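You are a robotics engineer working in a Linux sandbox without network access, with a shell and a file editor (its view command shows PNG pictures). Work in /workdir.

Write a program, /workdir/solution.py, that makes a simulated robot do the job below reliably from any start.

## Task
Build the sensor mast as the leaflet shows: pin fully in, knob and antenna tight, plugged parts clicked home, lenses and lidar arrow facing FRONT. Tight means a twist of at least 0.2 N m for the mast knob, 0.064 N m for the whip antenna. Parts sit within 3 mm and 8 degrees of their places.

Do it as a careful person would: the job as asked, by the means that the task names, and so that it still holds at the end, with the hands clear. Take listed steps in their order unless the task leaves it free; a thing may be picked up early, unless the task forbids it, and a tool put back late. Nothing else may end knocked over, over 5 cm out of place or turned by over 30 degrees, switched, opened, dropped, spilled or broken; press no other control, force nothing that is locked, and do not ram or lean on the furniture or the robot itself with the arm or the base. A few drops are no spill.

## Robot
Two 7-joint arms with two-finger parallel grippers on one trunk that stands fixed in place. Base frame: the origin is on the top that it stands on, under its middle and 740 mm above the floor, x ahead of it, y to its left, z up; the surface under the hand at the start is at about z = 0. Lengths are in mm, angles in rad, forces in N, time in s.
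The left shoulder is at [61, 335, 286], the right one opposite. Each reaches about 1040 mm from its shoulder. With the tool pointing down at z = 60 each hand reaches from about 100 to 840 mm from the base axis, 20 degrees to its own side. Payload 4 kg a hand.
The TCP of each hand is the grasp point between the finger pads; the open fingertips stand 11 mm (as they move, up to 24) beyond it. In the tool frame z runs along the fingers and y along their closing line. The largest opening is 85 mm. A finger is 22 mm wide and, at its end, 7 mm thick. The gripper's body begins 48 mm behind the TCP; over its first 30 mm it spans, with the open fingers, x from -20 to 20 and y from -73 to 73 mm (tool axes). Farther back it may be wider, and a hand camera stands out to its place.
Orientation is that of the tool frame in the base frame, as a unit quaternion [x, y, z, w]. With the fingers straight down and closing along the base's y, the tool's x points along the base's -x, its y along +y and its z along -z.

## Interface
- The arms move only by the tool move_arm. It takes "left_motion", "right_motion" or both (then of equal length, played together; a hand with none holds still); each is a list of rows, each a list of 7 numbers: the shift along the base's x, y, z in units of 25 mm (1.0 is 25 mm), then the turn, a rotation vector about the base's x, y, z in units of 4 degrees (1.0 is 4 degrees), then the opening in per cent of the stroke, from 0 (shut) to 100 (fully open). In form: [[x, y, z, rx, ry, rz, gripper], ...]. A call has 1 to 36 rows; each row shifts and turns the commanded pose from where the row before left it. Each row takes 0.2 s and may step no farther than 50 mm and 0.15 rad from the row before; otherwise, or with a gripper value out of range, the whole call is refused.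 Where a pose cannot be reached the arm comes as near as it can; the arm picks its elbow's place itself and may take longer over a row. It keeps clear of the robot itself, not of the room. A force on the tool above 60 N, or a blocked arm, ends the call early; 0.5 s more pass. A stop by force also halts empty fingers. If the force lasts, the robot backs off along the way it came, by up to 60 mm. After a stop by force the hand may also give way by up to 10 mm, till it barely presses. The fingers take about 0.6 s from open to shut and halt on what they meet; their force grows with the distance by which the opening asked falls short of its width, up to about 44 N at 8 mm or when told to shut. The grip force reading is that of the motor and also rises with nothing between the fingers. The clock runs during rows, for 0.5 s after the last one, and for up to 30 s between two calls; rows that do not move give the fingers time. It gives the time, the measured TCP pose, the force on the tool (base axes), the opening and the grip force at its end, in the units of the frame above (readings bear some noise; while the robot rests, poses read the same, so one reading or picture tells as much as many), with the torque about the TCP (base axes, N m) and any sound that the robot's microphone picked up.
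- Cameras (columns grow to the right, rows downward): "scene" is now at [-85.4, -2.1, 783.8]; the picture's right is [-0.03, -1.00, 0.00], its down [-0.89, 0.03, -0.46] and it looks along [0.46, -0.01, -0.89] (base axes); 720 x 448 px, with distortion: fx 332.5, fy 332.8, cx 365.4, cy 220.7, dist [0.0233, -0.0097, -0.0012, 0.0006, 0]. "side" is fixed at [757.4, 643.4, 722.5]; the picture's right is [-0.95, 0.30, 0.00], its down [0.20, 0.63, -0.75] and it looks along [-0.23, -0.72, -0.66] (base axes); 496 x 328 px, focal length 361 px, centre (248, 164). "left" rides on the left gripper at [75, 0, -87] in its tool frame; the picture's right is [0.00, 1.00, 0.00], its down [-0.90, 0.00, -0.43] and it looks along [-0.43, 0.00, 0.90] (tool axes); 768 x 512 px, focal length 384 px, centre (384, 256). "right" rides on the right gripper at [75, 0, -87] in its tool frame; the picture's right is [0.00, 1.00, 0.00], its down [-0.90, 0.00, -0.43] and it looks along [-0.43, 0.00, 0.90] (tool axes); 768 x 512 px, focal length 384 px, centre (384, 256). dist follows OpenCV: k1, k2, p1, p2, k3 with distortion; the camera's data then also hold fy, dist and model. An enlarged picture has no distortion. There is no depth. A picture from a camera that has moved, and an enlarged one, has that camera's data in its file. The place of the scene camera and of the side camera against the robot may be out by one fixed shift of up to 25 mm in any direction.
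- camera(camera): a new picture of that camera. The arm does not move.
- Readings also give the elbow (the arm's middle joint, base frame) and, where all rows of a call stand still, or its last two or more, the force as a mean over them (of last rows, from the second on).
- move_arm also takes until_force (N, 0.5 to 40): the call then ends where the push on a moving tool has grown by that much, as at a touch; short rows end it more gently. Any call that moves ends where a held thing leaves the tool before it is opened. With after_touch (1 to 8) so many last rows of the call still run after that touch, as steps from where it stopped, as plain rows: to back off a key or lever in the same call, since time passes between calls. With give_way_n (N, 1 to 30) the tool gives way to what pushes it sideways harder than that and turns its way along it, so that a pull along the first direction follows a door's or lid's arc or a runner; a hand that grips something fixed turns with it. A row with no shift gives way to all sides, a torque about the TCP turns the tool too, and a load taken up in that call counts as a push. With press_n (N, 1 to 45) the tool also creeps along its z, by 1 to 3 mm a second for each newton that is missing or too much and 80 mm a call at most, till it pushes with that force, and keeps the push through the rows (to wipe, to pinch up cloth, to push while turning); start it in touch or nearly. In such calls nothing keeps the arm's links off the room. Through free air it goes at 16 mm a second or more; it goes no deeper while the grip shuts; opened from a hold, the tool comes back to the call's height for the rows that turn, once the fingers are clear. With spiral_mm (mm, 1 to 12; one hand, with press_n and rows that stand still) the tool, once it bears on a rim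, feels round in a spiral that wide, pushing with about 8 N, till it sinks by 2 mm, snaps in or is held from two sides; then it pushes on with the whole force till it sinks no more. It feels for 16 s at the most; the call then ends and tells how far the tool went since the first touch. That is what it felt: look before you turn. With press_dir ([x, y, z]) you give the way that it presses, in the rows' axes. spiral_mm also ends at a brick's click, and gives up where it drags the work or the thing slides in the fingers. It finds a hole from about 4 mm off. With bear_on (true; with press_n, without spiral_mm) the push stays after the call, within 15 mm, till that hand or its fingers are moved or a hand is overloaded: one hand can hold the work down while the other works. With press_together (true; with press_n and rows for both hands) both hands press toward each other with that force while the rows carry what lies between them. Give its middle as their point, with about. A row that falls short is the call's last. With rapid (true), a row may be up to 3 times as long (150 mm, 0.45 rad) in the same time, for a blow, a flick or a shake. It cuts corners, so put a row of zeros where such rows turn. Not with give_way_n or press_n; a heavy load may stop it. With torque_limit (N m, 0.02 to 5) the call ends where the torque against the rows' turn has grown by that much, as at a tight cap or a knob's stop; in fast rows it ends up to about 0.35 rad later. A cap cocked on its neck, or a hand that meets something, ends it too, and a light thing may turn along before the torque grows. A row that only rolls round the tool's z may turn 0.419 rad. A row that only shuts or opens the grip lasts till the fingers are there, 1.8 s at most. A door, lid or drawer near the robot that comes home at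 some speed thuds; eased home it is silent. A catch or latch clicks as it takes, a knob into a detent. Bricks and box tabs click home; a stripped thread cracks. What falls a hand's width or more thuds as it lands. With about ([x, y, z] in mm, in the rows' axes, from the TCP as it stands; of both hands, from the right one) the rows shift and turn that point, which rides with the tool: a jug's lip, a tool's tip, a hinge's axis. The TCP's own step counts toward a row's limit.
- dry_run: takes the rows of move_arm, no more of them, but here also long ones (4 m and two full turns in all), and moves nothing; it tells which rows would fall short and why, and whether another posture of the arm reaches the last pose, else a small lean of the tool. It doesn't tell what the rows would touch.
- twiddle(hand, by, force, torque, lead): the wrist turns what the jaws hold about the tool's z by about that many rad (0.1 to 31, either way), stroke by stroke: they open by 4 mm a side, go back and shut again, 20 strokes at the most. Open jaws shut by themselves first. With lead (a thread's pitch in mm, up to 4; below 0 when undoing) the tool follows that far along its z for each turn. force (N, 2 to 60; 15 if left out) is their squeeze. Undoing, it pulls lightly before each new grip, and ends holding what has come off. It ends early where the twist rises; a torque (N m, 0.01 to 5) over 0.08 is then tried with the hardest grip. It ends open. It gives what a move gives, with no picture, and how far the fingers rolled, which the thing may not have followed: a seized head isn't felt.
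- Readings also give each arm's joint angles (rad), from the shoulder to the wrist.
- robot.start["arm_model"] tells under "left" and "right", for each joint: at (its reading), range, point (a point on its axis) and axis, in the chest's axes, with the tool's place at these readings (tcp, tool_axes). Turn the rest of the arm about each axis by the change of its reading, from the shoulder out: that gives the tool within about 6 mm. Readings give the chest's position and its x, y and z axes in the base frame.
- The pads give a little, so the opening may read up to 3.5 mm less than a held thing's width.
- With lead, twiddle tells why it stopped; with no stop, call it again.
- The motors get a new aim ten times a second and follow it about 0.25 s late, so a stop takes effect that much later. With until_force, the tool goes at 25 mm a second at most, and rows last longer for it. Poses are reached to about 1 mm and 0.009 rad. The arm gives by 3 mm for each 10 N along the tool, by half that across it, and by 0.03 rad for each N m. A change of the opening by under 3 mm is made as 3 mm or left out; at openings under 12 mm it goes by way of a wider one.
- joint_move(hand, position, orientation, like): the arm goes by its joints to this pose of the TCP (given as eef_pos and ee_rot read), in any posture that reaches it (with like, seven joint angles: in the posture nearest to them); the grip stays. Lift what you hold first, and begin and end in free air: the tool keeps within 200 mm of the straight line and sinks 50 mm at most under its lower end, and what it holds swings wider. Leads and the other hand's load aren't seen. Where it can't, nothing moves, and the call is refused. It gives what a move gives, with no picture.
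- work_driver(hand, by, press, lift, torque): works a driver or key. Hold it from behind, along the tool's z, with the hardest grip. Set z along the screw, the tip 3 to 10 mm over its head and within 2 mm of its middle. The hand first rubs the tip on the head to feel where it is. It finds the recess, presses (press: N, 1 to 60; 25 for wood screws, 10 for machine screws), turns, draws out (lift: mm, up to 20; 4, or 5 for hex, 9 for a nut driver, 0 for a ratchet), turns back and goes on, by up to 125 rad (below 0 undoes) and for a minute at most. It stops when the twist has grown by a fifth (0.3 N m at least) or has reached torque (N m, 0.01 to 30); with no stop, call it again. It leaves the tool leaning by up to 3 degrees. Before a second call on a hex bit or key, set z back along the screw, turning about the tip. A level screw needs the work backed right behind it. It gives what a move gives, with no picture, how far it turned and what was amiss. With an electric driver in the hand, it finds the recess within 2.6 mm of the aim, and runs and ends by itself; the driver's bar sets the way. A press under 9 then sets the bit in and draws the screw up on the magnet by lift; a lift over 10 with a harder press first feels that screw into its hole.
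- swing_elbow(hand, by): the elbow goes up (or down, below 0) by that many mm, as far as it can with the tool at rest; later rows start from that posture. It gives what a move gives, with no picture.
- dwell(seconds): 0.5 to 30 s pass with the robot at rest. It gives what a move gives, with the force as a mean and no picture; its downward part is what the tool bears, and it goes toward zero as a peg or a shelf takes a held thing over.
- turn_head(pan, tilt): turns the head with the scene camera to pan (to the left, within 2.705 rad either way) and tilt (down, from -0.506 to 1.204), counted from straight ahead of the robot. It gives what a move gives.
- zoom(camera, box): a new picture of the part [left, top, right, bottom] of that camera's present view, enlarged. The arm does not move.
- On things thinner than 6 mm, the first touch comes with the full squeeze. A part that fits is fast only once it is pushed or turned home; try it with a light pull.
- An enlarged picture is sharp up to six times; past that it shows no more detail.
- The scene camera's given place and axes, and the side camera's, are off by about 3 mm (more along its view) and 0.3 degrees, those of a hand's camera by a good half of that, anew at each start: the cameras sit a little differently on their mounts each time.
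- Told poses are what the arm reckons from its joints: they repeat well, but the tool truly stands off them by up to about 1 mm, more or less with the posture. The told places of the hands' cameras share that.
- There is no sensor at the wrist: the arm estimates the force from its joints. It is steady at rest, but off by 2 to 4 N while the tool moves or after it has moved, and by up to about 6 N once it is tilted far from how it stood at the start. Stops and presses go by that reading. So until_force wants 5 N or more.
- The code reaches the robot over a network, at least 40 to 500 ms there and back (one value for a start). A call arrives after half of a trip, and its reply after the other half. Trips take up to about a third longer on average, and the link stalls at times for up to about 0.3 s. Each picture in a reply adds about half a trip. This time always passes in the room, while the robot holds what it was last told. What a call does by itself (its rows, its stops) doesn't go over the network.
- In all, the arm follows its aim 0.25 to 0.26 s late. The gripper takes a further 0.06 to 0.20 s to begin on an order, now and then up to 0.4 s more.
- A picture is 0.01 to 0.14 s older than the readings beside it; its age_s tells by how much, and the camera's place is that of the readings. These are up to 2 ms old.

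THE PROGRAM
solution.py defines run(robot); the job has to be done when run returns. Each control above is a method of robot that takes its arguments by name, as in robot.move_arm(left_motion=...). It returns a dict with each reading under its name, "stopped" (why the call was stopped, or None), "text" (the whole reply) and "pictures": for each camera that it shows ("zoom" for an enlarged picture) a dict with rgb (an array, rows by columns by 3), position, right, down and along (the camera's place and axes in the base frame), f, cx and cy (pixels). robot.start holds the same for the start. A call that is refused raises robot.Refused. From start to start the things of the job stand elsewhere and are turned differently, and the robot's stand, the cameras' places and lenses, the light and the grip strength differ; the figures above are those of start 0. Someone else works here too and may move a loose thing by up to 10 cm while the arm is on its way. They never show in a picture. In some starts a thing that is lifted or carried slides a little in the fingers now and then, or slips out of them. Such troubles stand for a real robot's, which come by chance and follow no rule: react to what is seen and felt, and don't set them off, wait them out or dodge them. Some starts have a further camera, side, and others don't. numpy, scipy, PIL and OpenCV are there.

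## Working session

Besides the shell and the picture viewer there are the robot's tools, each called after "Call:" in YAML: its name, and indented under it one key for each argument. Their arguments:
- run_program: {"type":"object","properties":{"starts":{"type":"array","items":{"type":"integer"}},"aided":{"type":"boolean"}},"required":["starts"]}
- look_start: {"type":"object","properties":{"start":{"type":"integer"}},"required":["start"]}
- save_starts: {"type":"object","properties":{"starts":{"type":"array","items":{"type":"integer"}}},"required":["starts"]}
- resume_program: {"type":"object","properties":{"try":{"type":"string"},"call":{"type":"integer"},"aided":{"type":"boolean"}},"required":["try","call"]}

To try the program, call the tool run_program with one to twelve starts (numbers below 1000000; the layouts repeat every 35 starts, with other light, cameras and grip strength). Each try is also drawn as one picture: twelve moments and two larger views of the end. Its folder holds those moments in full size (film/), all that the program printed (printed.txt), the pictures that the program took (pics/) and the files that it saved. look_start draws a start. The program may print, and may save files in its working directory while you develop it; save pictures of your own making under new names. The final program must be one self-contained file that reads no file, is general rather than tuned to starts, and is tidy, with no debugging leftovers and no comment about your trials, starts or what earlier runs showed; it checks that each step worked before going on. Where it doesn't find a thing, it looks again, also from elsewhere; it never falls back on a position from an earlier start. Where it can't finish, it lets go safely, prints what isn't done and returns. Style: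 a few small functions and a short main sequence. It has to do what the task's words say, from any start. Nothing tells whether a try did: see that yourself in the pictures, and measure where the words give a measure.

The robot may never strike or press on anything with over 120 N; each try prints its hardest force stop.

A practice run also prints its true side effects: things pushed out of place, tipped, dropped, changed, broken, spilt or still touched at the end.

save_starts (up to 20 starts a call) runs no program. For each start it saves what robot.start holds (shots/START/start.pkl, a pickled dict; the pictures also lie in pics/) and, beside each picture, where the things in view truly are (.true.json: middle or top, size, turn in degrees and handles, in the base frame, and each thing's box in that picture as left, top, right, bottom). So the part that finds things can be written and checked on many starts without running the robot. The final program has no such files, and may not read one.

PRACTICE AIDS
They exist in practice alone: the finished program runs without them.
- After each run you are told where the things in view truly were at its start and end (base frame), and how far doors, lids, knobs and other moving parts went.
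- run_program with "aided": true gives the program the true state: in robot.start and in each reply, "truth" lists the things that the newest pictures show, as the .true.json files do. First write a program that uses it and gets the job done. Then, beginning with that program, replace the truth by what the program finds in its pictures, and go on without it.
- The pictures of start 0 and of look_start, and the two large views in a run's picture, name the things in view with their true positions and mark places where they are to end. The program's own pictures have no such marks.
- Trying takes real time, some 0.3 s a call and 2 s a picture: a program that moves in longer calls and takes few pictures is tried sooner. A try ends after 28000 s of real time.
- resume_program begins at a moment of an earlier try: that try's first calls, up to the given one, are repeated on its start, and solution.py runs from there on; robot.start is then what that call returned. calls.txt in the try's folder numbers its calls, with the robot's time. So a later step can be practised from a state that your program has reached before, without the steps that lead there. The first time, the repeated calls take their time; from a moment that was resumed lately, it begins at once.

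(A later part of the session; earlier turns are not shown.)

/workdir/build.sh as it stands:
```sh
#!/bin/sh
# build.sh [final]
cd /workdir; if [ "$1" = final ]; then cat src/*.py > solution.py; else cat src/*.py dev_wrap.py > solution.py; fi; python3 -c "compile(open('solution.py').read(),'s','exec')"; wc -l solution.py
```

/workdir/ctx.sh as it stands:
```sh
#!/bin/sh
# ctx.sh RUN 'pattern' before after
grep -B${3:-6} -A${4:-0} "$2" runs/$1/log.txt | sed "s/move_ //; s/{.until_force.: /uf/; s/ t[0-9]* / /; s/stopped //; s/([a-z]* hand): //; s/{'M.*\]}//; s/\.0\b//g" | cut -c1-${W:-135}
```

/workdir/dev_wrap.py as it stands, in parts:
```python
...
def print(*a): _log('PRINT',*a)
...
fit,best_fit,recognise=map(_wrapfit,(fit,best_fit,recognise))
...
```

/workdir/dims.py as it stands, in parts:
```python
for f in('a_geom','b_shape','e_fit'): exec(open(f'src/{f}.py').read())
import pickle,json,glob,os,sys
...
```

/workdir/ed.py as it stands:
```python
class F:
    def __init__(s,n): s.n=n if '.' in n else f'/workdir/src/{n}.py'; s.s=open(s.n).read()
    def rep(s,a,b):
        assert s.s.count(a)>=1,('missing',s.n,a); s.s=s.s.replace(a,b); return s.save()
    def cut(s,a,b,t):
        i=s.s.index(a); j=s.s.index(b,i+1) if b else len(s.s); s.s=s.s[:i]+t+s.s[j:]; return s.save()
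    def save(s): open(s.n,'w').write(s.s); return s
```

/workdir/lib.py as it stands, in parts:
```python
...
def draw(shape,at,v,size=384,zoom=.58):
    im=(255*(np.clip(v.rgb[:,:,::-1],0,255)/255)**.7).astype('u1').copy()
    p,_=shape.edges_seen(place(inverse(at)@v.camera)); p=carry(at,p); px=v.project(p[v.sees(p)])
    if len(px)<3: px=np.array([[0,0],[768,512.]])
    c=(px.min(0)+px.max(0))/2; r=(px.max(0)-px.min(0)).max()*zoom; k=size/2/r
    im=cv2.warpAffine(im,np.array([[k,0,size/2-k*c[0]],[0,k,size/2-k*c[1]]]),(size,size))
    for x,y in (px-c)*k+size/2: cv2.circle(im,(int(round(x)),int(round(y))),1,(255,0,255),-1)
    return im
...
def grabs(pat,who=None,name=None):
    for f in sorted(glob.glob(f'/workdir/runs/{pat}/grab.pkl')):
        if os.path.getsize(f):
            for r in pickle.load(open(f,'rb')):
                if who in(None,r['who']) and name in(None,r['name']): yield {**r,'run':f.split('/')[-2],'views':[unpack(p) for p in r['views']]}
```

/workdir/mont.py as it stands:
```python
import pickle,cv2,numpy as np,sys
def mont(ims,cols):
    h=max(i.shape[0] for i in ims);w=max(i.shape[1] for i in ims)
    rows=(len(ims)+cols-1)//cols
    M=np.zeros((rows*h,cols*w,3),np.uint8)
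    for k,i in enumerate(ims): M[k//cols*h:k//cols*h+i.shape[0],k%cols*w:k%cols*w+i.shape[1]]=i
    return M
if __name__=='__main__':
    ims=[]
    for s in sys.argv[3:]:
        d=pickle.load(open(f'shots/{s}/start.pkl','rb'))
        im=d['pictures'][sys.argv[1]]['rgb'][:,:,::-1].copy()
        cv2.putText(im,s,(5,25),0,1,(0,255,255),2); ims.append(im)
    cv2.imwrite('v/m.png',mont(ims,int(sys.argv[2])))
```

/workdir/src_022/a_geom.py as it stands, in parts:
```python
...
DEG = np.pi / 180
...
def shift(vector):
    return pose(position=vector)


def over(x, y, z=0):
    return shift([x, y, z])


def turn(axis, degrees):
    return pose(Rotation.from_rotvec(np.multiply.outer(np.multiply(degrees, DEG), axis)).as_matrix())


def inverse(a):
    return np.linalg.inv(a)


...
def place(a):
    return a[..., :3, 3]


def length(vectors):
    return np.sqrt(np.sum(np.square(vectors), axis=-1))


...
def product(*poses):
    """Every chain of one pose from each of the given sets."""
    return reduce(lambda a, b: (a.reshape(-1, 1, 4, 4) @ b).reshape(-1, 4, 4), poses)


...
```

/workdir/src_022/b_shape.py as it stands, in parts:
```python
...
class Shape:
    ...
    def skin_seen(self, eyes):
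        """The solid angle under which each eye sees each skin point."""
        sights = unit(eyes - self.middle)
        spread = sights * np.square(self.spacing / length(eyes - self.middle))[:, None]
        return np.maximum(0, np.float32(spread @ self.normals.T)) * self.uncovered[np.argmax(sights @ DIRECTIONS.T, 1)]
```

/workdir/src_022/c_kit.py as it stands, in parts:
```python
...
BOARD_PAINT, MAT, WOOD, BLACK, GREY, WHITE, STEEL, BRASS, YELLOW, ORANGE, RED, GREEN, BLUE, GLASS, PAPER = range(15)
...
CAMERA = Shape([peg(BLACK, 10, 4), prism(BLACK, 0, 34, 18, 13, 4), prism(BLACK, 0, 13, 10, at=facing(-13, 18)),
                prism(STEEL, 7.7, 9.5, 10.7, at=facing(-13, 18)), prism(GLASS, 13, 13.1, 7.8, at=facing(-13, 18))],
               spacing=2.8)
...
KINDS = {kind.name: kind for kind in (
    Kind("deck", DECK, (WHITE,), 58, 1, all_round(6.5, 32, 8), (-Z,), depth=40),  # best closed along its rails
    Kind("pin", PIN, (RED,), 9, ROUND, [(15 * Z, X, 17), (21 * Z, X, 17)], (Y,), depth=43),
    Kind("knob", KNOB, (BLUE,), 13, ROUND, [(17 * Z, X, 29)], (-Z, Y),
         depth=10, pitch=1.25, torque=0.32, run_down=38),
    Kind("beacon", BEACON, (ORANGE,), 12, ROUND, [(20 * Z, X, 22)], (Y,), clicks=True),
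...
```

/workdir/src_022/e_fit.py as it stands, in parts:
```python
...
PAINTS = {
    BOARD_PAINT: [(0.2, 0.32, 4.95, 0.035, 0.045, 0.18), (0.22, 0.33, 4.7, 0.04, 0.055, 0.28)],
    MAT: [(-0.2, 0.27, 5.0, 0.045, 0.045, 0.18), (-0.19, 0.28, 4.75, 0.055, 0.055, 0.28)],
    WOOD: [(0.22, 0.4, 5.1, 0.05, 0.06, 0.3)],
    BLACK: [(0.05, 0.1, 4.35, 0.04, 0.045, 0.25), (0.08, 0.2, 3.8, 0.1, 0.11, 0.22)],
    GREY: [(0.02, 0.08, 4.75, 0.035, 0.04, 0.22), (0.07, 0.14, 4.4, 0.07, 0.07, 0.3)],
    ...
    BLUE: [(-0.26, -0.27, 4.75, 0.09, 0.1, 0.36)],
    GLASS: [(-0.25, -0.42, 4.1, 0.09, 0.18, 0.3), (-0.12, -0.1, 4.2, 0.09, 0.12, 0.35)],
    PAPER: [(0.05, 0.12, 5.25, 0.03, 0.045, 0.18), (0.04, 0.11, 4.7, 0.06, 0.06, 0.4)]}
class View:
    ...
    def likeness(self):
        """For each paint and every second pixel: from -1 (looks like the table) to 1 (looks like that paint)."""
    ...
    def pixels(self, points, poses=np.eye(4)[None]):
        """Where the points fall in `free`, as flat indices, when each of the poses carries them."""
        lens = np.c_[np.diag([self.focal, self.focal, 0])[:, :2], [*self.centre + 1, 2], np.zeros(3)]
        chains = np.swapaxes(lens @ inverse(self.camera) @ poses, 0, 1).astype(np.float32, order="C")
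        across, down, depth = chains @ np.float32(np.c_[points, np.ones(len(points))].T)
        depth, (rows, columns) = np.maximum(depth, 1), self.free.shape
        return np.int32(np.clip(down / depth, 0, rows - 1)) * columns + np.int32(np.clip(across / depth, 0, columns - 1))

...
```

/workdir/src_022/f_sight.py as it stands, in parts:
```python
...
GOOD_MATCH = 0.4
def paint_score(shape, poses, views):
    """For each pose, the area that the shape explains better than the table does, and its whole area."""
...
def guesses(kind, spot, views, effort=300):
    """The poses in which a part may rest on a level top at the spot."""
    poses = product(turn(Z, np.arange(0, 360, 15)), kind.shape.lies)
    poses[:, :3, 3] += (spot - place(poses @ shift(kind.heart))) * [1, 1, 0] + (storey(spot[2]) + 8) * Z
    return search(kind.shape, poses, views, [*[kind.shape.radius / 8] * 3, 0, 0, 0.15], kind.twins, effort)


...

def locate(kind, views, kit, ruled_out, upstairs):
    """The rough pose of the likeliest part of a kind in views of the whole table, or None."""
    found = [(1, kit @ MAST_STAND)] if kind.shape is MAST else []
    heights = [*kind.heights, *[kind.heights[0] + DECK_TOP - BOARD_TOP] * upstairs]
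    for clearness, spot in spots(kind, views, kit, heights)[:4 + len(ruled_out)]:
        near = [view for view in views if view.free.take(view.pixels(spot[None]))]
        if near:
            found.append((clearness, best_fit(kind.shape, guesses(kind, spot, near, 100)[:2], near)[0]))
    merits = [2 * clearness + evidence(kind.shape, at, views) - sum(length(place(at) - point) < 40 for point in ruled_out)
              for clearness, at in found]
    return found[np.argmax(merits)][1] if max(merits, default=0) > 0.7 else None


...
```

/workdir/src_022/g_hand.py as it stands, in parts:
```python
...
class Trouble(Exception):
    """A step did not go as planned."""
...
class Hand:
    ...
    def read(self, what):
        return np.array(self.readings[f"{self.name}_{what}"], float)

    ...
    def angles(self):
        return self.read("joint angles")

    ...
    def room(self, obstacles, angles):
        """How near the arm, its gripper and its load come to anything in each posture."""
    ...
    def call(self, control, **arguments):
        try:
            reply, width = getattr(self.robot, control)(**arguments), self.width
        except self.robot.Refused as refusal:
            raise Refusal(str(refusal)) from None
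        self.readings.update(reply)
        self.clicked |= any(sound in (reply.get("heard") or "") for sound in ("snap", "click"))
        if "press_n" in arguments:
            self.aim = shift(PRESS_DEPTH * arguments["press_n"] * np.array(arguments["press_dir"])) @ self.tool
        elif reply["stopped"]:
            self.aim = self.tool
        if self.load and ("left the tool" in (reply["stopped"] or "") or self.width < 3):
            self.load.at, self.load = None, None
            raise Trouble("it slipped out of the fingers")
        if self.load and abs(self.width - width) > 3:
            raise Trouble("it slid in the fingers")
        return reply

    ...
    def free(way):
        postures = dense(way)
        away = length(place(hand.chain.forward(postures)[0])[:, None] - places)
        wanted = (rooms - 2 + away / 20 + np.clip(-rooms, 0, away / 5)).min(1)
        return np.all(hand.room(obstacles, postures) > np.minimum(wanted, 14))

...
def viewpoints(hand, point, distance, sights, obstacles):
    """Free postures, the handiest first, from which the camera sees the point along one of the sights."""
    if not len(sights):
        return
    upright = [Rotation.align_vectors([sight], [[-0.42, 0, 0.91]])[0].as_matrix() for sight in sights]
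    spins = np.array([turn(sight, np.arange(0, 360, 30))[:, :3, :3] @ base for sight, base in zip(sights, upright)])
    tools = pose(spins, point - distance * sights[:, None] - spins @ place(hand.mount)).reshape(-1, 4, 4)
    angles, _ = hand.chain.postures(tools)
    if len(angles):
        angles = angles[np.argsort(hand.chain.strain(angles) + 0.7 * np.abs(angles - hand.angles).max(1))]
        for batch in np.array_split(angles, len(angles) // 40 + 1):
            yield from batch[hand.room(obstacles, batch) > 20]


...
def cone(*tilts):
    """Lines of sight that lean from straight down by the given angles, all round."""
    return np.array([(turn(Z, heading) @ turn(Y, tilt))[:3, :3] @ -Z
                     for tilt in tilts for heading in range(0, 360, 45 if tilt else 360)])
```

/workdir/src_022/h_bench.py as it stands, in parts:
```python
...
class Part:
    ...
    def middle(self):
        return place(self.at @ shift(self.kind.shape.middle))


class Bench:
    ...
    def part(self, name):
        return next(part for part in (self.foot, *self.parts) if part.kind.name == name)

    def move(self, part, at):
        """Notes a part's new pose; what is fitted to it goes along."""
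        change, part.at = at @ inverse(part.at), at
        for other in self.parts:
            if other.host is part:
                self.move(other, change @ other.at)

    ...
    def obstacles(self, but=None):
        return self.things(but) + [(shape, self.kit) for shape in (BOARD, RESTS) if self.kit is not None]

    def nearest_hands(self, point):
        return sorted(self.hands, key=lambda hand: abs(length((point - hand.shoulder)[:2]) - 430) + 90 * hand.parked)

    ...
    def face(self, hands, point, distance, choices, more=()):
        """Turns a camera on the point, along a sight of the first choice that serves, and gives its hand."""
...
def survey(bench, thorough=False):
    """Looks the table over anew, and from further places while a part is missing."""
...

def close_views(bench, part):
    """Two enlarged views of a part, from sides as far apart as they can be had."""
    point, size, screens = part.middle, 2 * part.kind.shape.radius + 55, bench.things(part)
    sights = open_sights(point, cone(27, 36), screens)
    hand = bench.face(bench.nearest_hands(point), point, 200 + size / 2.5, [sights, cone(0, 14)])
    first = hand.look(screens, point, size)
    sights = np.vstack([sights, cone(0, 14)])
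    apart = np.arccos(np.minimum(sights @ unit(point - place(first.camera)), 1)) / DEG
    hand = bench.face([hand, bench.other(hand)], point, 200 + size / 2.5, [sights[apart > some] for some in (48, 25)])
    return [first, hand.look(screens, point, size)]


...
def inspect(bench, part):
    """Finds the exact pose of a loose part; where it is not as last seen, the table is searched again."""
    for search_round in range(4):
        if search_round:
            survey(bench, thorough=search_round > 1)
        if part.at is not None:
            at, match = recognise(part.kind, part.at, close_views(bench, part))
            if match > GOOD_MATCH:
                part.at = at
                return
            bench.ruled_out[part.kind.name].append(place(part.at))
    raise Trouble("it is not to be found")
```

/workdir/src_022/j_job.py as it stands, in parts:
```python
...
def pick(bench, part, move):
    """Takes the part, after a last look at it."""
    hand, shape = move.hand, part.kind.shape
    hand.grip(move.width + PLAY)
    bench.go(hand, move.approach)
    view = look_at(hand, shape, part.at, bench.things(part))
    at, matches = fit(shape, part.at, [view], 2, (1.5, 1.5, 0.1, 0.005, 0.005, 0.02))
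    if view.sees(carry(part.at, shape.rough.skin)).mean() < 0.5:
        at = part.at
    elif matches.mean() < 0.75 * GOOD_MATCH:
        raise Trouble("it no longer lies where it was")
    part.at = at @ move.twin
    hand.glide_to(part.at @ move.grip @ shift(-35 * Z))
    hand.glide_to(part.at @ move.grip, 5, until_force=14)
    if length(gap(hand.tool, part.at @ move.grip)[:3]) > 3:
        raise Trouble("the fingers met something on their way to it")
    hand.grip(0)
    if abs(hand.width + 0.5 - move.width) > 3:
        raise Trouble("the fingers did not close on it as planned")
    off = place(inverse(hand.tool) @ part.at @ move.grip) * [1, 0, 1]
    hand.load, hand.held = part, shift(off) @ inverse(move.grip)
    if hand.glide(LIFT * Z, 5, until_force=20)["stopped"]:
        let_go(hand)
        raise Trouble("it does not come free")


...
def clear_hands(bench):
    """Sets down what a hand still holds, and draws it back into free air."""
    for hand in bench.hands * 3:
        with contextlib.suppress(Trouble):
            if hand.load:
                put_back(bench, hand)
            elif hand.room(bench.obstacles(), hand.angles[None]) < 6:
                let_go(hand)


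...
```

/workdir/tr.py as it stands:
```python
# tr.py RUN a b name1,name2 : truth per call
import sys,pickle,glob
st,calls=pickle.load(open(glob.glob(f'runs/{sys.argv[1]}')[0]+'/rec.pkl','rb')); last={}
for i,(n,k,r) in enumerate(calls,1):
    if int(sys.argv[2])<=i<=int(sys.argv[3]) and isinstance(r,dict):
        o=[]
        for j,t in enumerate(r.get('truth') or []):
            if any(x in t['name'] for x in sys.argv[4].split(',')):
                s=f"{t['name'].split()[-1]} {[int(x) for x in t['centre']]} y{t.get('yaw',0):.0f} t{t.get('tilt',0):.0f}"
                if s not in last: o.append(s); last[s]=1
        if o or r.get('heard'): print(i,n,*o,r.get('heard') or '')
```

View /workdir/v/m.png

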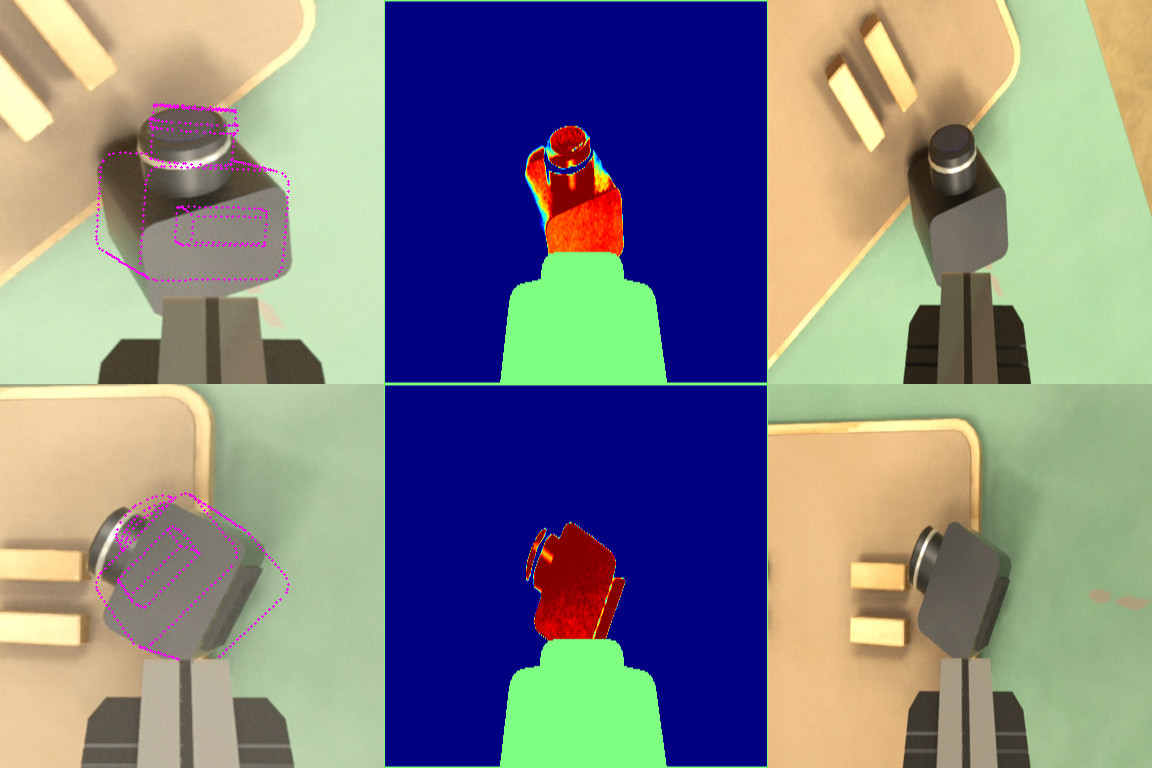

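```bash
cd /workdir && export OMP_NUM_THREADS=1 && cat > t22.py <<'E'
from lib import *
R=list(grabs('022_start56','inspect','camera'))
r=[r for r in R if length(place(r['at'])-[704,-555,32])<50][0]
k=KINDS['camera']; V=r['views']; sh=CAMERA
def d(at): 
    f,m=fit(sh,at,V); e,w=paint_score(sh,np.array([at,f]),V)
    return f"{place(at@shift(sh.middle)).round()} tilt {np.arccos(np.clip(at[2,2],-1,1))/DEG:.0f} yaw {np.arctan2(at[1,0],at[0,0])/DEG:.0f} paint {e*1e3} / {w*1e3} m {m.mean():.2f}"
G=guesses(k,place(r['at']@shift(k.heart)),V)
for g in G[:8]: print('guess',d(g))
P=over(704,-555,18.5)@turn(Z,np.arange(0,360,5)); s=paint_score(sh,P,V)[0]; b=P[np.argmax(s)]; print('truth',d(b))
f=fit(sh,b,V,4)[0]; print(d(f))
ims=[draw(sh,a,v,384,.8) for v in V for a in(G[0],b,f)]
cv2.imwrite('v/m.png',np.vstack([np.hstack(ims[:3]),np.hstack(ims[3:])]))
for v in V: print(v.camera)
E
python t22.py; python tr.py 022_start56 385 402 camera 2>&1 | tail -20
```

```text
guess [ 699. -562.   35.] tilt 180 yaw 84 paint [25.73 23.33] / [44.31 47.02] m 0.15
guess [ 693. -561.   41.] tilt 155 yaw 105 paint [24.93 22.95] / [56.38 52.82] m 0.13
guess [ 700. -565.   39.] tilt 155 yaw 174 paint [24.18 22.4 ] / [49.33 49.95] m 0.18
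guess [ 705. -560.   42.] tilt 180 yaw -112 paint [23.99 20.03] / [50.21 50.94] m 0.19
guess [ 699. -554.   44.] tilt 90 yaw -113 paint [23.77 21.42] / [55.66 54.4 ] m 0.21
guess [ 697. -566.   39.] tilt 155 yaw 155 paint [23.41 19.54] / [52.11 51.97] m 0.22
guess [ 697. -558.   35.] tilt 90 yaw 9 paint [23.39 22.55] / [53.8  55.42] m 0.15
guess [ 699. -564.   31.] tilt 0 yaw -77 paint [23.11 19.86] / [44.71 50.71] m 0.15
truth [ 702. -561.   32.] tilt 0 yaw -15 paint [18.92 19.43] / [49.77 48.03] m 0.22
[ 701. -561.   35.] tilt 8 yaw -8 paint [18.48 19.15] / [45.36 45.68] m 0.24
[[   0.79   -0.62   -0.01  706.82]
 [  -0.5    -0.63   -0.6  -412.05]
 [   0.36    0.48   -0.8   234.04]
 [   0.      0.      0.      1.  ]]
[[   0.03   -1.     -0.02  706.44]
 [  -0.97   -0.03    0.24 -617.56]
 [  -0.24    0.01   -0.97  274.36]
 [   0.      0.      0.      1.  ]]
385 joint_move camera [704, -555, 32] y154 t0 camera [627, -118, 129] y90 t1 
388 move_arm camera [628, -116, 127] y90 t2 
389 move_arm camera [630, -116, 125] y90 t1 
390 move_arm camera [630, -115, 124] y90 t2 snap
391 move_arm camera [628, -116, 126] y90 t1 
392 move_arm camera [628, -118, 128] y90 t1 
```

View /workdir/v/m.png

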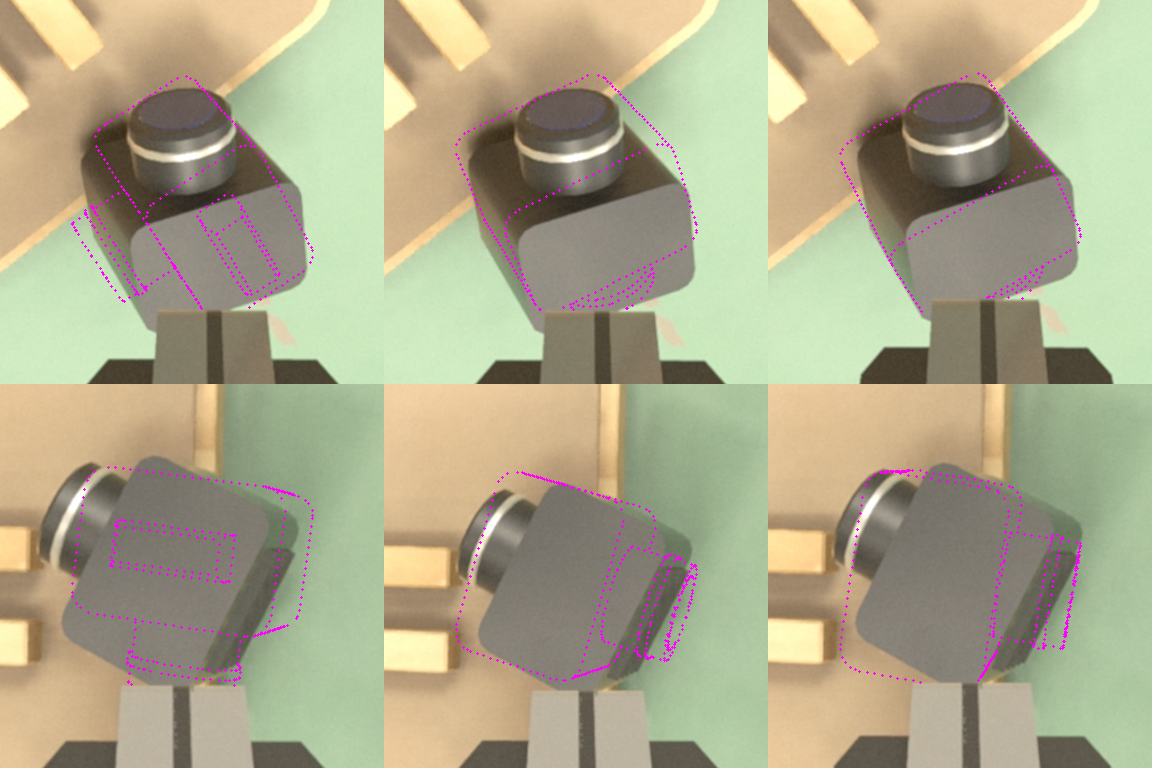

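```bash
cd /workdir && export OMP_NUM_THREADS=1 && cat > t22.py <<'E'
from lib import *
R=list(grabs('022_start56','inspect','camera'))
r=[r for r in R if length(place(r['at'])-[704,-555,32])<50][0]
k=KINDS['camera']; V=r['views']; sh=CAMERA
def d(at): 
    return f"{place(at@shift(sh.middle)).round(1)} tilt {np.arccos(np.clip(at[2,2],-1,1))/DEG:.0f} yaw {np.arctan2(at[1,0],at[0,0])/DEG:.0f} paint {paint_score(sh,at[None],V)[:,0]*1e3}"
P=over(704,-555,32)@turn(Z,np.arange(0,360,10))@shift(-sh.middle)
out=[]
for vs in ([V[0]],[V[1]],V):
    a,m=best_fit(sh,P,vs,reach=4,doubt=(8,8,.1,.001,.001,.1)); print(d(a),m); out.append(a)
ims=[draw(sh,a,v,384,.8) for v in V for a in out]
cv2.imwrite('v/m.png',np.vstack([np.hstack(ims[:3]),np.hstack(ims[3:])]))
print([t for t in r['truth'] if 'camera' in t['name']])
E
python t22.py; ./ctx.sh 022_start56 '^39[3-7] ' 2 6 | cut -c1-200 | head -40
```

```text
[ 704.1 -555.8   32. ] tilt 0 yaw 154 paint [23.49 50.9 ] 0.6839331769281111
[ 704.  -555.5   32. ] tilt 0 yaw 154 paint [22.59 50.93] 0.6610241998158788
[ 704.1 -555.6   31.7] tilt 0 yaw 154 paint [22.59 50.84] 0.6824095699504026
[{'name': 'mast camera', 'centre': [704.0, -555.0, 32.0], 'size': [36.0, 39.0, 42.0], 'yaw': 154.0, 'tilt': 0, 'foot_top_z': [11.0, 53.0]}, {'name': 'mast camera', 'centre': [628.0, -118.0, 128.0], 'size': [36.0, 39.0, 42.0], 'yaw': 90.0, 'tilt': 1, 'foot_top_z': [107.0, 149.0]}]
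```

View /workdir/v/m.png

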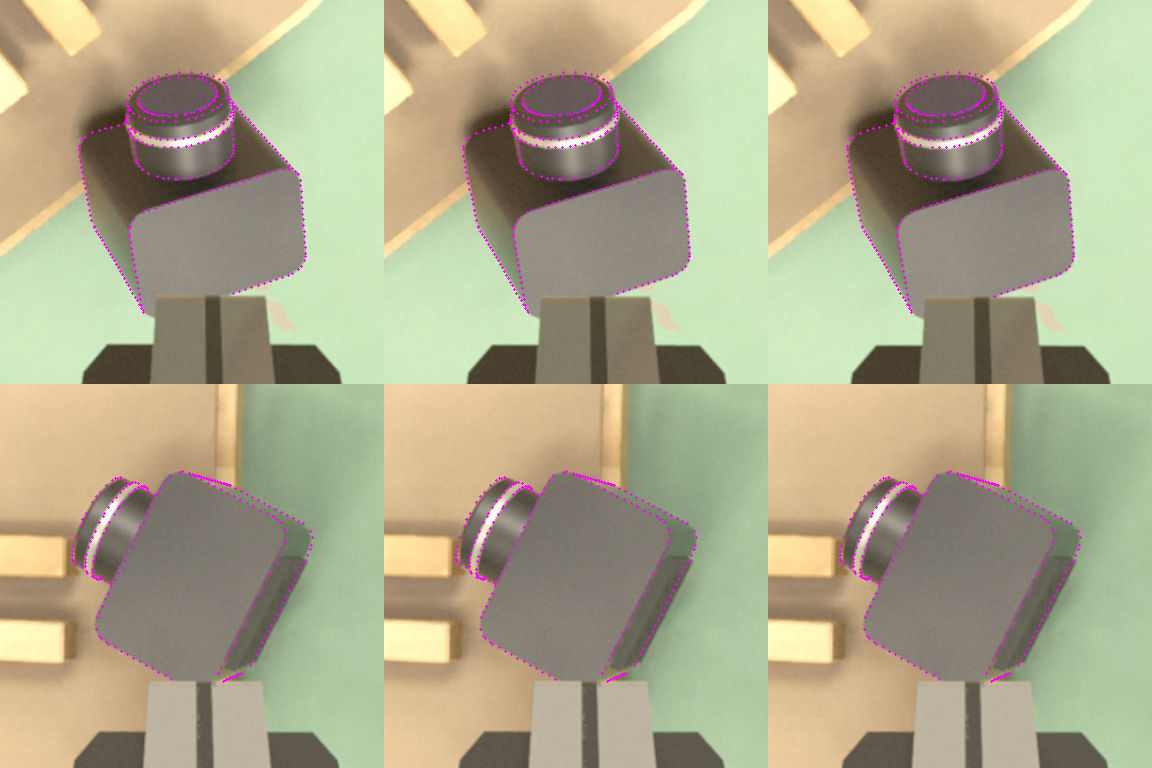

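```bash
cd /workdir && export OMP_NUM_THREADS=1 && cat > t22.py <<'E'
from lib import *
R=list(grabs('022_start56','inspect','camera'))
r=[r for r in R if length(place(r['at'])-[704,-555,32])<50][0]
k=KINDS['camera']; V=r['views']; sh=CAMERA
at=over(704.1,-555.6,31.8)@turn(Z,154)@shift(-sh.middle)
ims=[]
for v in V:
    print(paint_score(sh,at[None],[v])[:,0]*1e3, v.rgb.shape, v.free.shape,[ (s.middle.round(),place(a).round()) for s,a in v.screens][:3])
    px=v.pixels(sh.skin,at[None])[0]; area=sh.skin_seen(place(inverse(at[None])@v.camera))[0]
    lk=v.likeness.take(px+sh.paints*v.free.size)*v.free.take(px)
    for p in set(sh.paints): print(p,(area*lk)[sh.paints==p].sum()*1e3,area[sh.paints==p].sum()*1e3)
    im=v.rgb[:,:,::-1].copy()
    for q,a,l in zip(px,area,lk):
        if a>0: cv2.circle(im,(int(q%v.free.shape[1]*2),int(q//v.free.shape[1]*2)),3,(0,0,255) if l<-.2 else (0,255,0) if l>.3 else (0,255,255),-1)
    ims.append(im[:,150:650])
cv2.imwrite('v/m.png',np.hstack(ims))
E
python t22.py
```

```text
[ 7.14 27.16] (512, 768, 3) (256, 384) [(array([  0.,   0., -30.]), array([ 688., -496.,  162.])), (array([-25.,   0., 425.]), array([0., 0., 0.])), (array([  0.,  -0., 132.]), array([ 291., -212.,    0.]))]
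3 7.473375 24.832666
13 -0.5590438 1.6059549
6 0.22328252 0.7170401
[15.45 23.72] (512, 768, 3) (256, 384) [(array([  0.,   0., -30.]), array([ 675., -594.,  170.])), (array([-25.,   0., 425.]), array([0., 0., 0.])), (array([  0.,  -0., 132.]), array([ 291., -212.,    0.]))]
3 15.09003 23.168568
13 0.0 0.0
6 0.36396274 0.55206627
```

View /workdir/v/m.png

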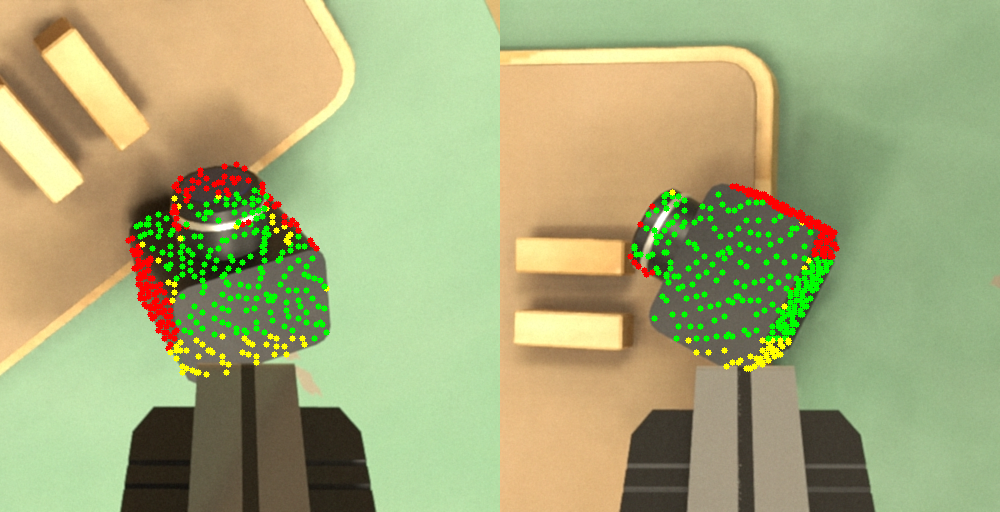

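```bash
cd /workdir && export OMP_NUM_THREADS=1 && cat >> t22.py <<'E'
for v in V:
    px=v.pixels(sh.skin,at[None])[0]; area=sh.skin_seen(place(inverse(at[None])@v.camera))[0]
    lk=v.likeness.take(px+sh.paints*v.free.size)*v.free.take(px)
    L=v.logs[::2,::2].reshape(-1,3)[px]; C=np.c_[L[:,0]-L[:,1],L[:,1]-L[:,2],L[:,1]]
    for p in (BLACK,GLASS):
        s=(sh.paints==p)&(area>0)&(lk<0)
        if s.sum(): print(p,s.sum(),np.percentile(C[s],[10,30,50,70,90],axis=0).T)
E
python t22.py | tail -12; cat g1.out
```

```text
3 15.09003 23.168568
13 0.0 0.0
6 0.36396274 0.55206627
3 132 [[-0.13 -0.05  0.05  0.18  0.2 ]
 [ 0.27  0.3   0.31  0.33  0.35]
 [ 4.21  4.52  4.71  4.85  5.13]]
13 21 [[0.14 0.15 0.15 0.16 0.16]
 [0.05 0.06 0.06 0.07 0.08]
 [4.22 4.24 4.25 4.25 4.27]]
3 128 [[-0.17 -0.15 -0.13 -0.05  0.17]
 [ 0.26  0.28  0.29  0.3   0.37]
 [ 4.59  4.69  4.77  4.81  4.88]]
/workdir/runs/022_start50 452 452
/workdir/runs/022_start51 464 464
/workdir/runs/022_start52 510 510
/workdir/runs/022_start53 518 518
```

```bash
cd /workdir && export OMP_NUM_THREADS=1 && (nohup sh -c "python grab.py '022_start*'" > g1.out 2>&1 &) ; cat > t23.py <<'E'
from lib import *
PAINTS[GLASS].append((0.1,0.07,4.2,.07,.07,.3))
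R=list(grabs('022_start56','inspect','camera'))
for r in R:
    k=KINDS['camera']; V=r['views']; sh=CAMERA; heart=shift(k.heart)
    t=time.time(); at,m=recognise(k,r['at'],V); t1=time.time()-t
    P=product(turn(Z, np.arange(0, 360, 30)), sh.lies); P[:,:3,3]+=place(at@heart)-place(P@heart)
    t=time.time(); a2,m2=best_fit(sh,P,V,reach=5); 
    print(r['call'],len(P),place(at@shift(sh.middle)),f'{m:.2f} {t1:.0f}s',place(a2@shift(sh.middle)),f'{m2:.2f} {time.time()-t:.0f}s',flush=True)
print({n:len(k.shape.lies) for n,k in KINDS.items()})
E
python t23.py
```

```text
361 180 [592.42 159.    31.71] 0.71 2s [592.33 158.97  31.68] 0.72 24s
397 180 [ 704.05 -555.72   31.32] 0.70 2s [ 703.95 -556.04   31.69] 0.68 23s
424 180 [327.47 423.75 144.2 ] 0.27 2s [330.42 419.74 142.32] 0.51 20s
474 180 [358.46 -27.48  22.9 ] 0.18 2s [363.32 -26.19  22.06] 0.19 25s
503 180 [350.92 -23.87  37.97] 0.33 2s [349.07 -17.37  32.07] 0.22 25s
{'deck': 15, 'pin': 40, 'knob': 36, 'beacon': 65, 'receiver': 26, 'lamp': 25, 'lidar': 28, 'camera': 15, 'antenna': 34, 'mast': 22}
```

```bash
cd /workdir && grep -n "PLAN\|PRINT" runs/022_start61/log.txt | tail -18 | cut -c1-220; grep -h "left the tool" runs/0{17,18,19,20,21,22}*/log.txt | cut -c1-170 | head -30; cat t7.py
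```

```text
186:PLAN beacon cost 4.5 left  w 22 tilts 42 50 tip [0 3 18] cpu 2.2
223:PLAN receiver cost 1.6 right  w 42 tilts 10 9 tip [0 1 4] cpu 1.1
260:PLAN lamp cost 14.4 right ASIDE w 35.5 tilts 10 10 tip [5 1 10] cpu 15.1
267:PRINT lamp: the fingers did not close on it as planned
283:PLAN lamp cost 3.8 right  w 25.0 tilts 40 51 tip [-3 -2 15] cpu 0.8
326:PLAN lamp cost inf cpu 13.5
327:PRINT lamp: there is no room to grip it
340:PLAN lamp cost 25.2 right ASIDE w 35.5 tilts 10 10 tip [5 1 10] cpu 13.8
348:PRINT lamp: the fingers did not close on it as planned
363:PLAN lamp cost 16.4 right ASIDE w 35.5 tilts 10 10 tip [5 1 10] cpu 15.3
371:PRINT lamp: the fingers did not close on it as planned
386:PLAN lamp cost 23.6 right ASIDE w 35.5 tilts 10 10 tip [5 1 10] cpu 16.3
395:PRINT lamp: the fingers did not close on it as planned
410:PLAN lamp cost 18.4 right ASIDE w 35.5 tilts 20 20 tip [6 2 10] cpu 15.5
417:PRINT lamp: the fingers did not close on it as planned
432:PLAN lamp cost 19.8 right ASIDE w 35.5 tilts 10 10 tip [5 1 10] cpu 13.5
440:PRINT lamp: the fingers did not close on it as planned
443:PRINT Not finished: gave up on the lamp. Still loose: ['camera', 'camera', 'lamp']
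  #57 t127 r move_ [0.0 0.0 45.0] {'until_force': 20} p [723.5 -85.8 74.0] F [0 0 -3] w 0.0 stopped in row 6 (right hand): the held thing left the tool 
  #132 t433 r joint   p [344.4 175.1 151.8] F [2 -2 2] w 0.0 stopped (right hand): the held thing left the tool 
  #59 t112 l move_ [0.0 0.0 45.0] {'until_force': 20} p [380.3 333.3 72.0] F [0 1 0] w 0.0 stopped in row 6 (left hand): the held thing left the tool 
  #180 t601 r move_ [0.0 0.0 45.0] {'until_force': 20} p [362.3 126.0 91.0] F [2 -1 0] w 36.8 stopped in row 9 (right hand): the held thing left the tool 
  #468 t1245 l joint   p [728.9 185.2 95.4] F [-0 1 2] w 0.0 stopped (left hand): the held thing left the tool 
  #497 t1310 l joint   p [304.2 188.0 230.6] F [0 2 1] w 0.0 stopped (left hand): the held thing left the tool {'heard': 'thud'}
  #35 t77 r joint   p [555.3 -161.3 158.7] F [-0 2 -1] w 0.0 stopped (right hand): the held thing left the tool 
  #127 t261 r joint   p [512.7 -288.4 186.9] F [0 2 -1] w 0.0 stopped (right hand): the held thing left the tool {'heard': 'thud'}
  #63 t130 r joint   p [727.7 -182.4 65.5] F [-0 -1 -1] w 0.0 stopped (right hand): the held thing left the tool 
  #107 t229 r joint   p [562.9 -330.6 191.9] F [-2 1 0] w 0.0 stopped (right hand): the held thing left the tool {'heard': 'thud'}
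  #257 t795 r joint   p [236.3 122.2 174.0] F [0 -0 0] w 0.0 stopped (right hand): the held thing left the tool 
  #224 t691 l joint   p [622.4 -61.0 212.5] F [-1 -4 2] w 0.0 stopped (left hand): the held thing left the tool {'heard': 'thud'}
  #35 t88 r move_ [0.0 0.0 45.0] {'until_force': 20} p [595.3 -137.4 127.8] F [-0 1 -1] w 7.7 stopped in row 8 (right hand): the held thing left the tool 
# cost breakdown of recorded plans: t7.py RUN index...
from lib import *
import lib,replay
tl=lambda T:round(np.arccos(np.clip(-T[2,2],-1,1))/DEG)
def state(d,i):
    d=glob.glob('runs/'+d)[0]; S=pickle.load(open((glob.glob(d+'/plans.pkl')+[d+'/re/plans.pkl'])[0],'rb'))
    b=Bench(replay.Replay(d)); b.kit,b.leaflet,P,k,a,rd=S[i]; b.hands[0].readings.update(rd)
    b.foot.at=P[0][1]; b.parts=[Part(KINDS[n],at) for n,at,_ in P[1:]]
    for p,(_,_,h) in zip(b.parts,P[1:]): p.host=h and b.part(h)
    return b,b.parts[k],a
def why(b,p,m,out):
    if m.hand is None: return print('  none')
    g,w,c=grips(p.kind); i=np.argmin(np.abs(g-m.grip).sum((1,2))); A,B=p.at@m.twin@m.grip,m.target@m.grip; ob=b.obstacles(p); W=np.array([m.width])
    print(f'  {m.hand.name} {m.cost:.1f} w{m.width} bite {c[i]} tilt {tl(A)}/{tl(B)} tight {tightness(A[None],W,LIFT*Z,ob)[0]:.1f}/{tightness(B[None],W,out,ob)[0]:.1f} strain',m.hand.chain.strain(np.array([m.approach,m.arrival])),'toolz in part',m.grip[:3,2])
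if __name__=='__main__':
  for i in sys.argv[2:]:
    b,p,a=state(sys.argv[1],int(i)); seats=a[0]; bm=best_move; print(p.kind.name,place(inverse(b.kit)@shift(p.middle)),'up in part',p.at[2,:3])
    def spy(part,s,e,*a):
        m=bm(part,s,e,*a); why(b,p,m,seats[0,:3,2]*(p.kind.depth+HOVER) if not a else LIFT*Z)
        if not a:
          for nm,st in(('start',s),('end',e)):
            for h in b.hands:
                c=st.costs[h].min(0); o=[j for j in np.argsort(c) if np.isfinite(c[j])]; seen=set(); t=[]
                for j in o:
                    k=(st.widths[j],*np.round(st.grips[j][:3,2],1))
                    if k not in seen: seen.add(k); t.append(f'w{k[0]}({k[1]:.1f},{k[2]:.1f},{k[3]:.1f}){c[j]:.1f}'.replace('0.','.').replace('-.0','0').replace('.0,','0,'))
                print('    ',nm,h.name,len(t),*t[:7])
        return m
    lib.best_move=spy; plan(b,p,*a)grep: runs/019*/log.txt: No such file or directory
grep: runs/020*/log.txt: No such file or directory
grep: runs/021*/log.txt: No such file or directory
```

```bash
cd /workdir && cat > e1.py <<'E'
from ed import F
F('e_fit').rep("GLASS: [(-0.25, -0.42, 4.1, 0.09, 0.18, 0.3), (-0.12, -0.1, 4.2, 0.09, 0.12, 0.35)],","GLASS: [(-0.25, -0.42, 4.1, 0.09, 0.18, 0.3), (-0.12, -0.1, 4.2, 0.09, 0.12, 0.35), (0.1, 0.07, 4.2, 0.07, 0.07, 0.3)],")
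F('g_hand').rep('''        if self.load and ("left the tool" in (reply["stopped"] or "") or self.width < 3):
''','''        if self.load and self.width < 3:
''').rep('''        if self.load and abs(self.width - width) > 3:
''','''        if self.load and (abs(self.width - width) > 3 or "left the tool" in (reply["stopped"] or "")):
''').rep('''    upright = [Rotation.align_vectors([sight], [[-0.42, 0, 0.91]])[0].as_matrix() for sight in sights]
''','''    ray = [20 / distance - 0.42, 0, 0.91]  # in the tool; it passes clear of the fingertips
    upright = [Rotation.align_vectors([sight], [ray])[0].as_matrix() for sight in sights]
''')
F('j_job').rep('''            elif hand.room(bench.obstacles(), hand.angles[None]) < 6:
''','''            elif hand.width > hand.opening + 3 or hand.room(bench.obstacles(), hand.angles[None]) < 6:
''').rep('''    if abs(hand.width + 0.5 - move.width) > 3:
        raise Trouble("the fingers did not close on it as planned")
    off = place(inverse(hand.tool) @ part.at @ move.grip) * [1, 0, 1]
''','''    missed = move.width - hand.width - 0.5  # more than nothing where a pad has passed by a peg or a lens
    if not -3 < missed < (14 if move.aside and part.kind.flat_sides else 3):
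        raise Trouble("the fingers did not close on it as planned")
    off = place(inverse(hand.tool) @ part.at @ move.grip)
    off[1] = (missed > 3) * np.copysign(missed / 2, -place(inverse(move.grip) @ shift(part.kind.heart))[1])
''')
F('h_bench').rep('''def close_views(bench, part):
    """Two enlarged views of a part, from sides as far apart as they can be had."""''','''def close_views(bench, part, toward=-Z):
    """Two enlarged views of a part: one about along `toward`, and one from as far from that as can be had."""''').rep('''    hand = bench.face(bench.nearest_hands(point), point, 200 + size / 2.5, [sights, cone(0, 14)])
''','''    distance = 200 + size / 2.5
    hand = bench.face(bench.nearest_hands(point), point, distance, [sights[sights @ toward > 0.3], sights, cone(0, 14)])
''').rep("point, 200 + size / 2.5, [sights[apart","point, distance, [sights[apart").rep('''    for search_round in range(4):
        if search_round:
            survey(bench, thorough=search_round > 1)
        if part.at is not None:
            at, match = recognise(part.kind, part.at, close_views(bench, part))
            if match > GOOD_MATCH:
                part.at = at
                return
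            bench.ruled_out[part.kind.name].append(place(part.at))
''','''    doubted = bench.doubted[part.kind.name]
    for search_round, toward in enumerate((-Z, X, Y, -Y)):
        if search_round:
            survey(bench, thorough=search_round > 1)
        if part.at is None:
            doubted.clear()
            continue
        at, match = recognise(part.kind, part.at, close_views(bench, part, toward))
        if match > GOOD_MATCH:
            part.at = at
            return
        doubted.append(place(part.at))
''')
import re
for f in('h_bench','f_sight'):
    p=f'src/{f}.py'; s=open(p).read().replace('ruled_out','doubted'); open(p,'w').write(s)
F('f_sight').rep("- sum(length(place(at) - point) < 40 for point in doubted)","- 0.6 * sum(length(place(at) - point) < 40 for point in doubted)")
E
python e1.py; cat t16.py; cat g1.out; grep -n "ruled_out" *.py | grep -v "^solution\|^e1" | head
```

```text
# offline: planner on random drop poses. t16.py seed count
from t5 import *
rng=np.random.default_rng(int(sys.argv[1]))
def stable(shape):
    out=[]
    for L in shape.lies:
        c=carry(L,shape.corners); foot=c[c[:,2]<.6,:2]; g=carry(L,shape.skin.mean(0)[None])[0,:2]
        pts=np.vstack([foot+d for d in([1,0],[-1,0],[0,1],[0,-1])]); H=ConvexHull(pts).equations
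        if (H[:,:2]@g+H[:,2]).max()<0: out.append(L)
    return np.array(out)
def case(seed):
    rng=np.random.default_rng(seed); s=int(rng.integers(35)); k=int(rng.integers(12)); b=bench_of(s)
    for name,host,seat in STEPS[:k]: p=b.loose(name)[0]; p.host=b.part(host); p.at=p.host.at@seat
    name,host,seat=STEPS[k]; p=b.loose(name)[0]; H=b.part(host); L=stable(p.kind.shape); ob=b.obstacles(p); src=p.middle if p.at is not None else place(b.kit)
    cls=np.round(L[:,2,2],1); l=L[rng.choice(np.flatnonzero(cls==rng.choice(np.unique(cls))))]
    while True:
        xy=src+rng.random()*(place(H.at@seat)-src)+rng.normal(size=3)*35; T=over(*xy[:2])@turn(Z,rng.random()*360)@l
        if place(inverse(b.kit)@T)[1]<-175: continue
        for z in(0,BOARD_TOP,FOOT_TOP,DECK_TOP)[::int(rng.choice([1,-1]))]:
            pts=carry(shift(z*Z)@T,np.vstack([p.kind.shape.skin,p.kind.shape.corners])); low=pts[pts[:,2]<z+.6]
            if clearance(ob,pts).min()>-.3 and clearance(ob,low).max()<1: p.at=shift(z*Z)@T; return s,b,p,H.at@np.array([x for o,_,x in STEPS[k:] if o==name]),z
if __name__=='__main__':
  for seed in range(int(sys.argv[1]),int(sys.argv[1])+int(sys.argv[2])):
    s,b,p,seats,z=case(seed); out=[f'{seed} L{s} {p.kind.name} z{z} {place(inverse(b.kit)@shift(p.middle))[:2].round()} up {p.at[2,:3].round(1)}']; t0=time.time()
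    for n in range(6):
        m=plan(b,p,seats)
        if m.hand is None or n==5: out.append('FAIL'); break
        out.append(f'{"*"*m.aside}{m.cost:.0f}'); p.at=m.target
        if not m.aside: break
    print(*out,f'{time.time()-t0:.0f}s',flush=True)
/workdir/runs/022_start57 461 461
```

```bash
cd /workdir && export OMP_NUM_THREADS=1 && python - <<'E'
from ed import F
F('j_job').rep("elif hand.width > hand.opening + 3 or hand.room","elif not hand.opening and hand.width > 3 or hand.room")
E
./build.sh && python -c "
import ast;ast.parse(open('solution.py').read())" && rm -rf src_023 && cp -r src src_023; (nohup python t16.py 100 150 > o1.txt 2>&1 &); sleep 20; cat o1.txt
```

```text
1755 solution.py
100 L26 camera z11 [-289.  -33.] up [-0.  0. -1.] *7 2 10s
101 L10 camera z11 [215. -71.] up [0.  0.6 0.8] 4 1s
102 L15 pin z11 [-73. -86.] up [-0.6 -0.8  0.1] 4 3s
```

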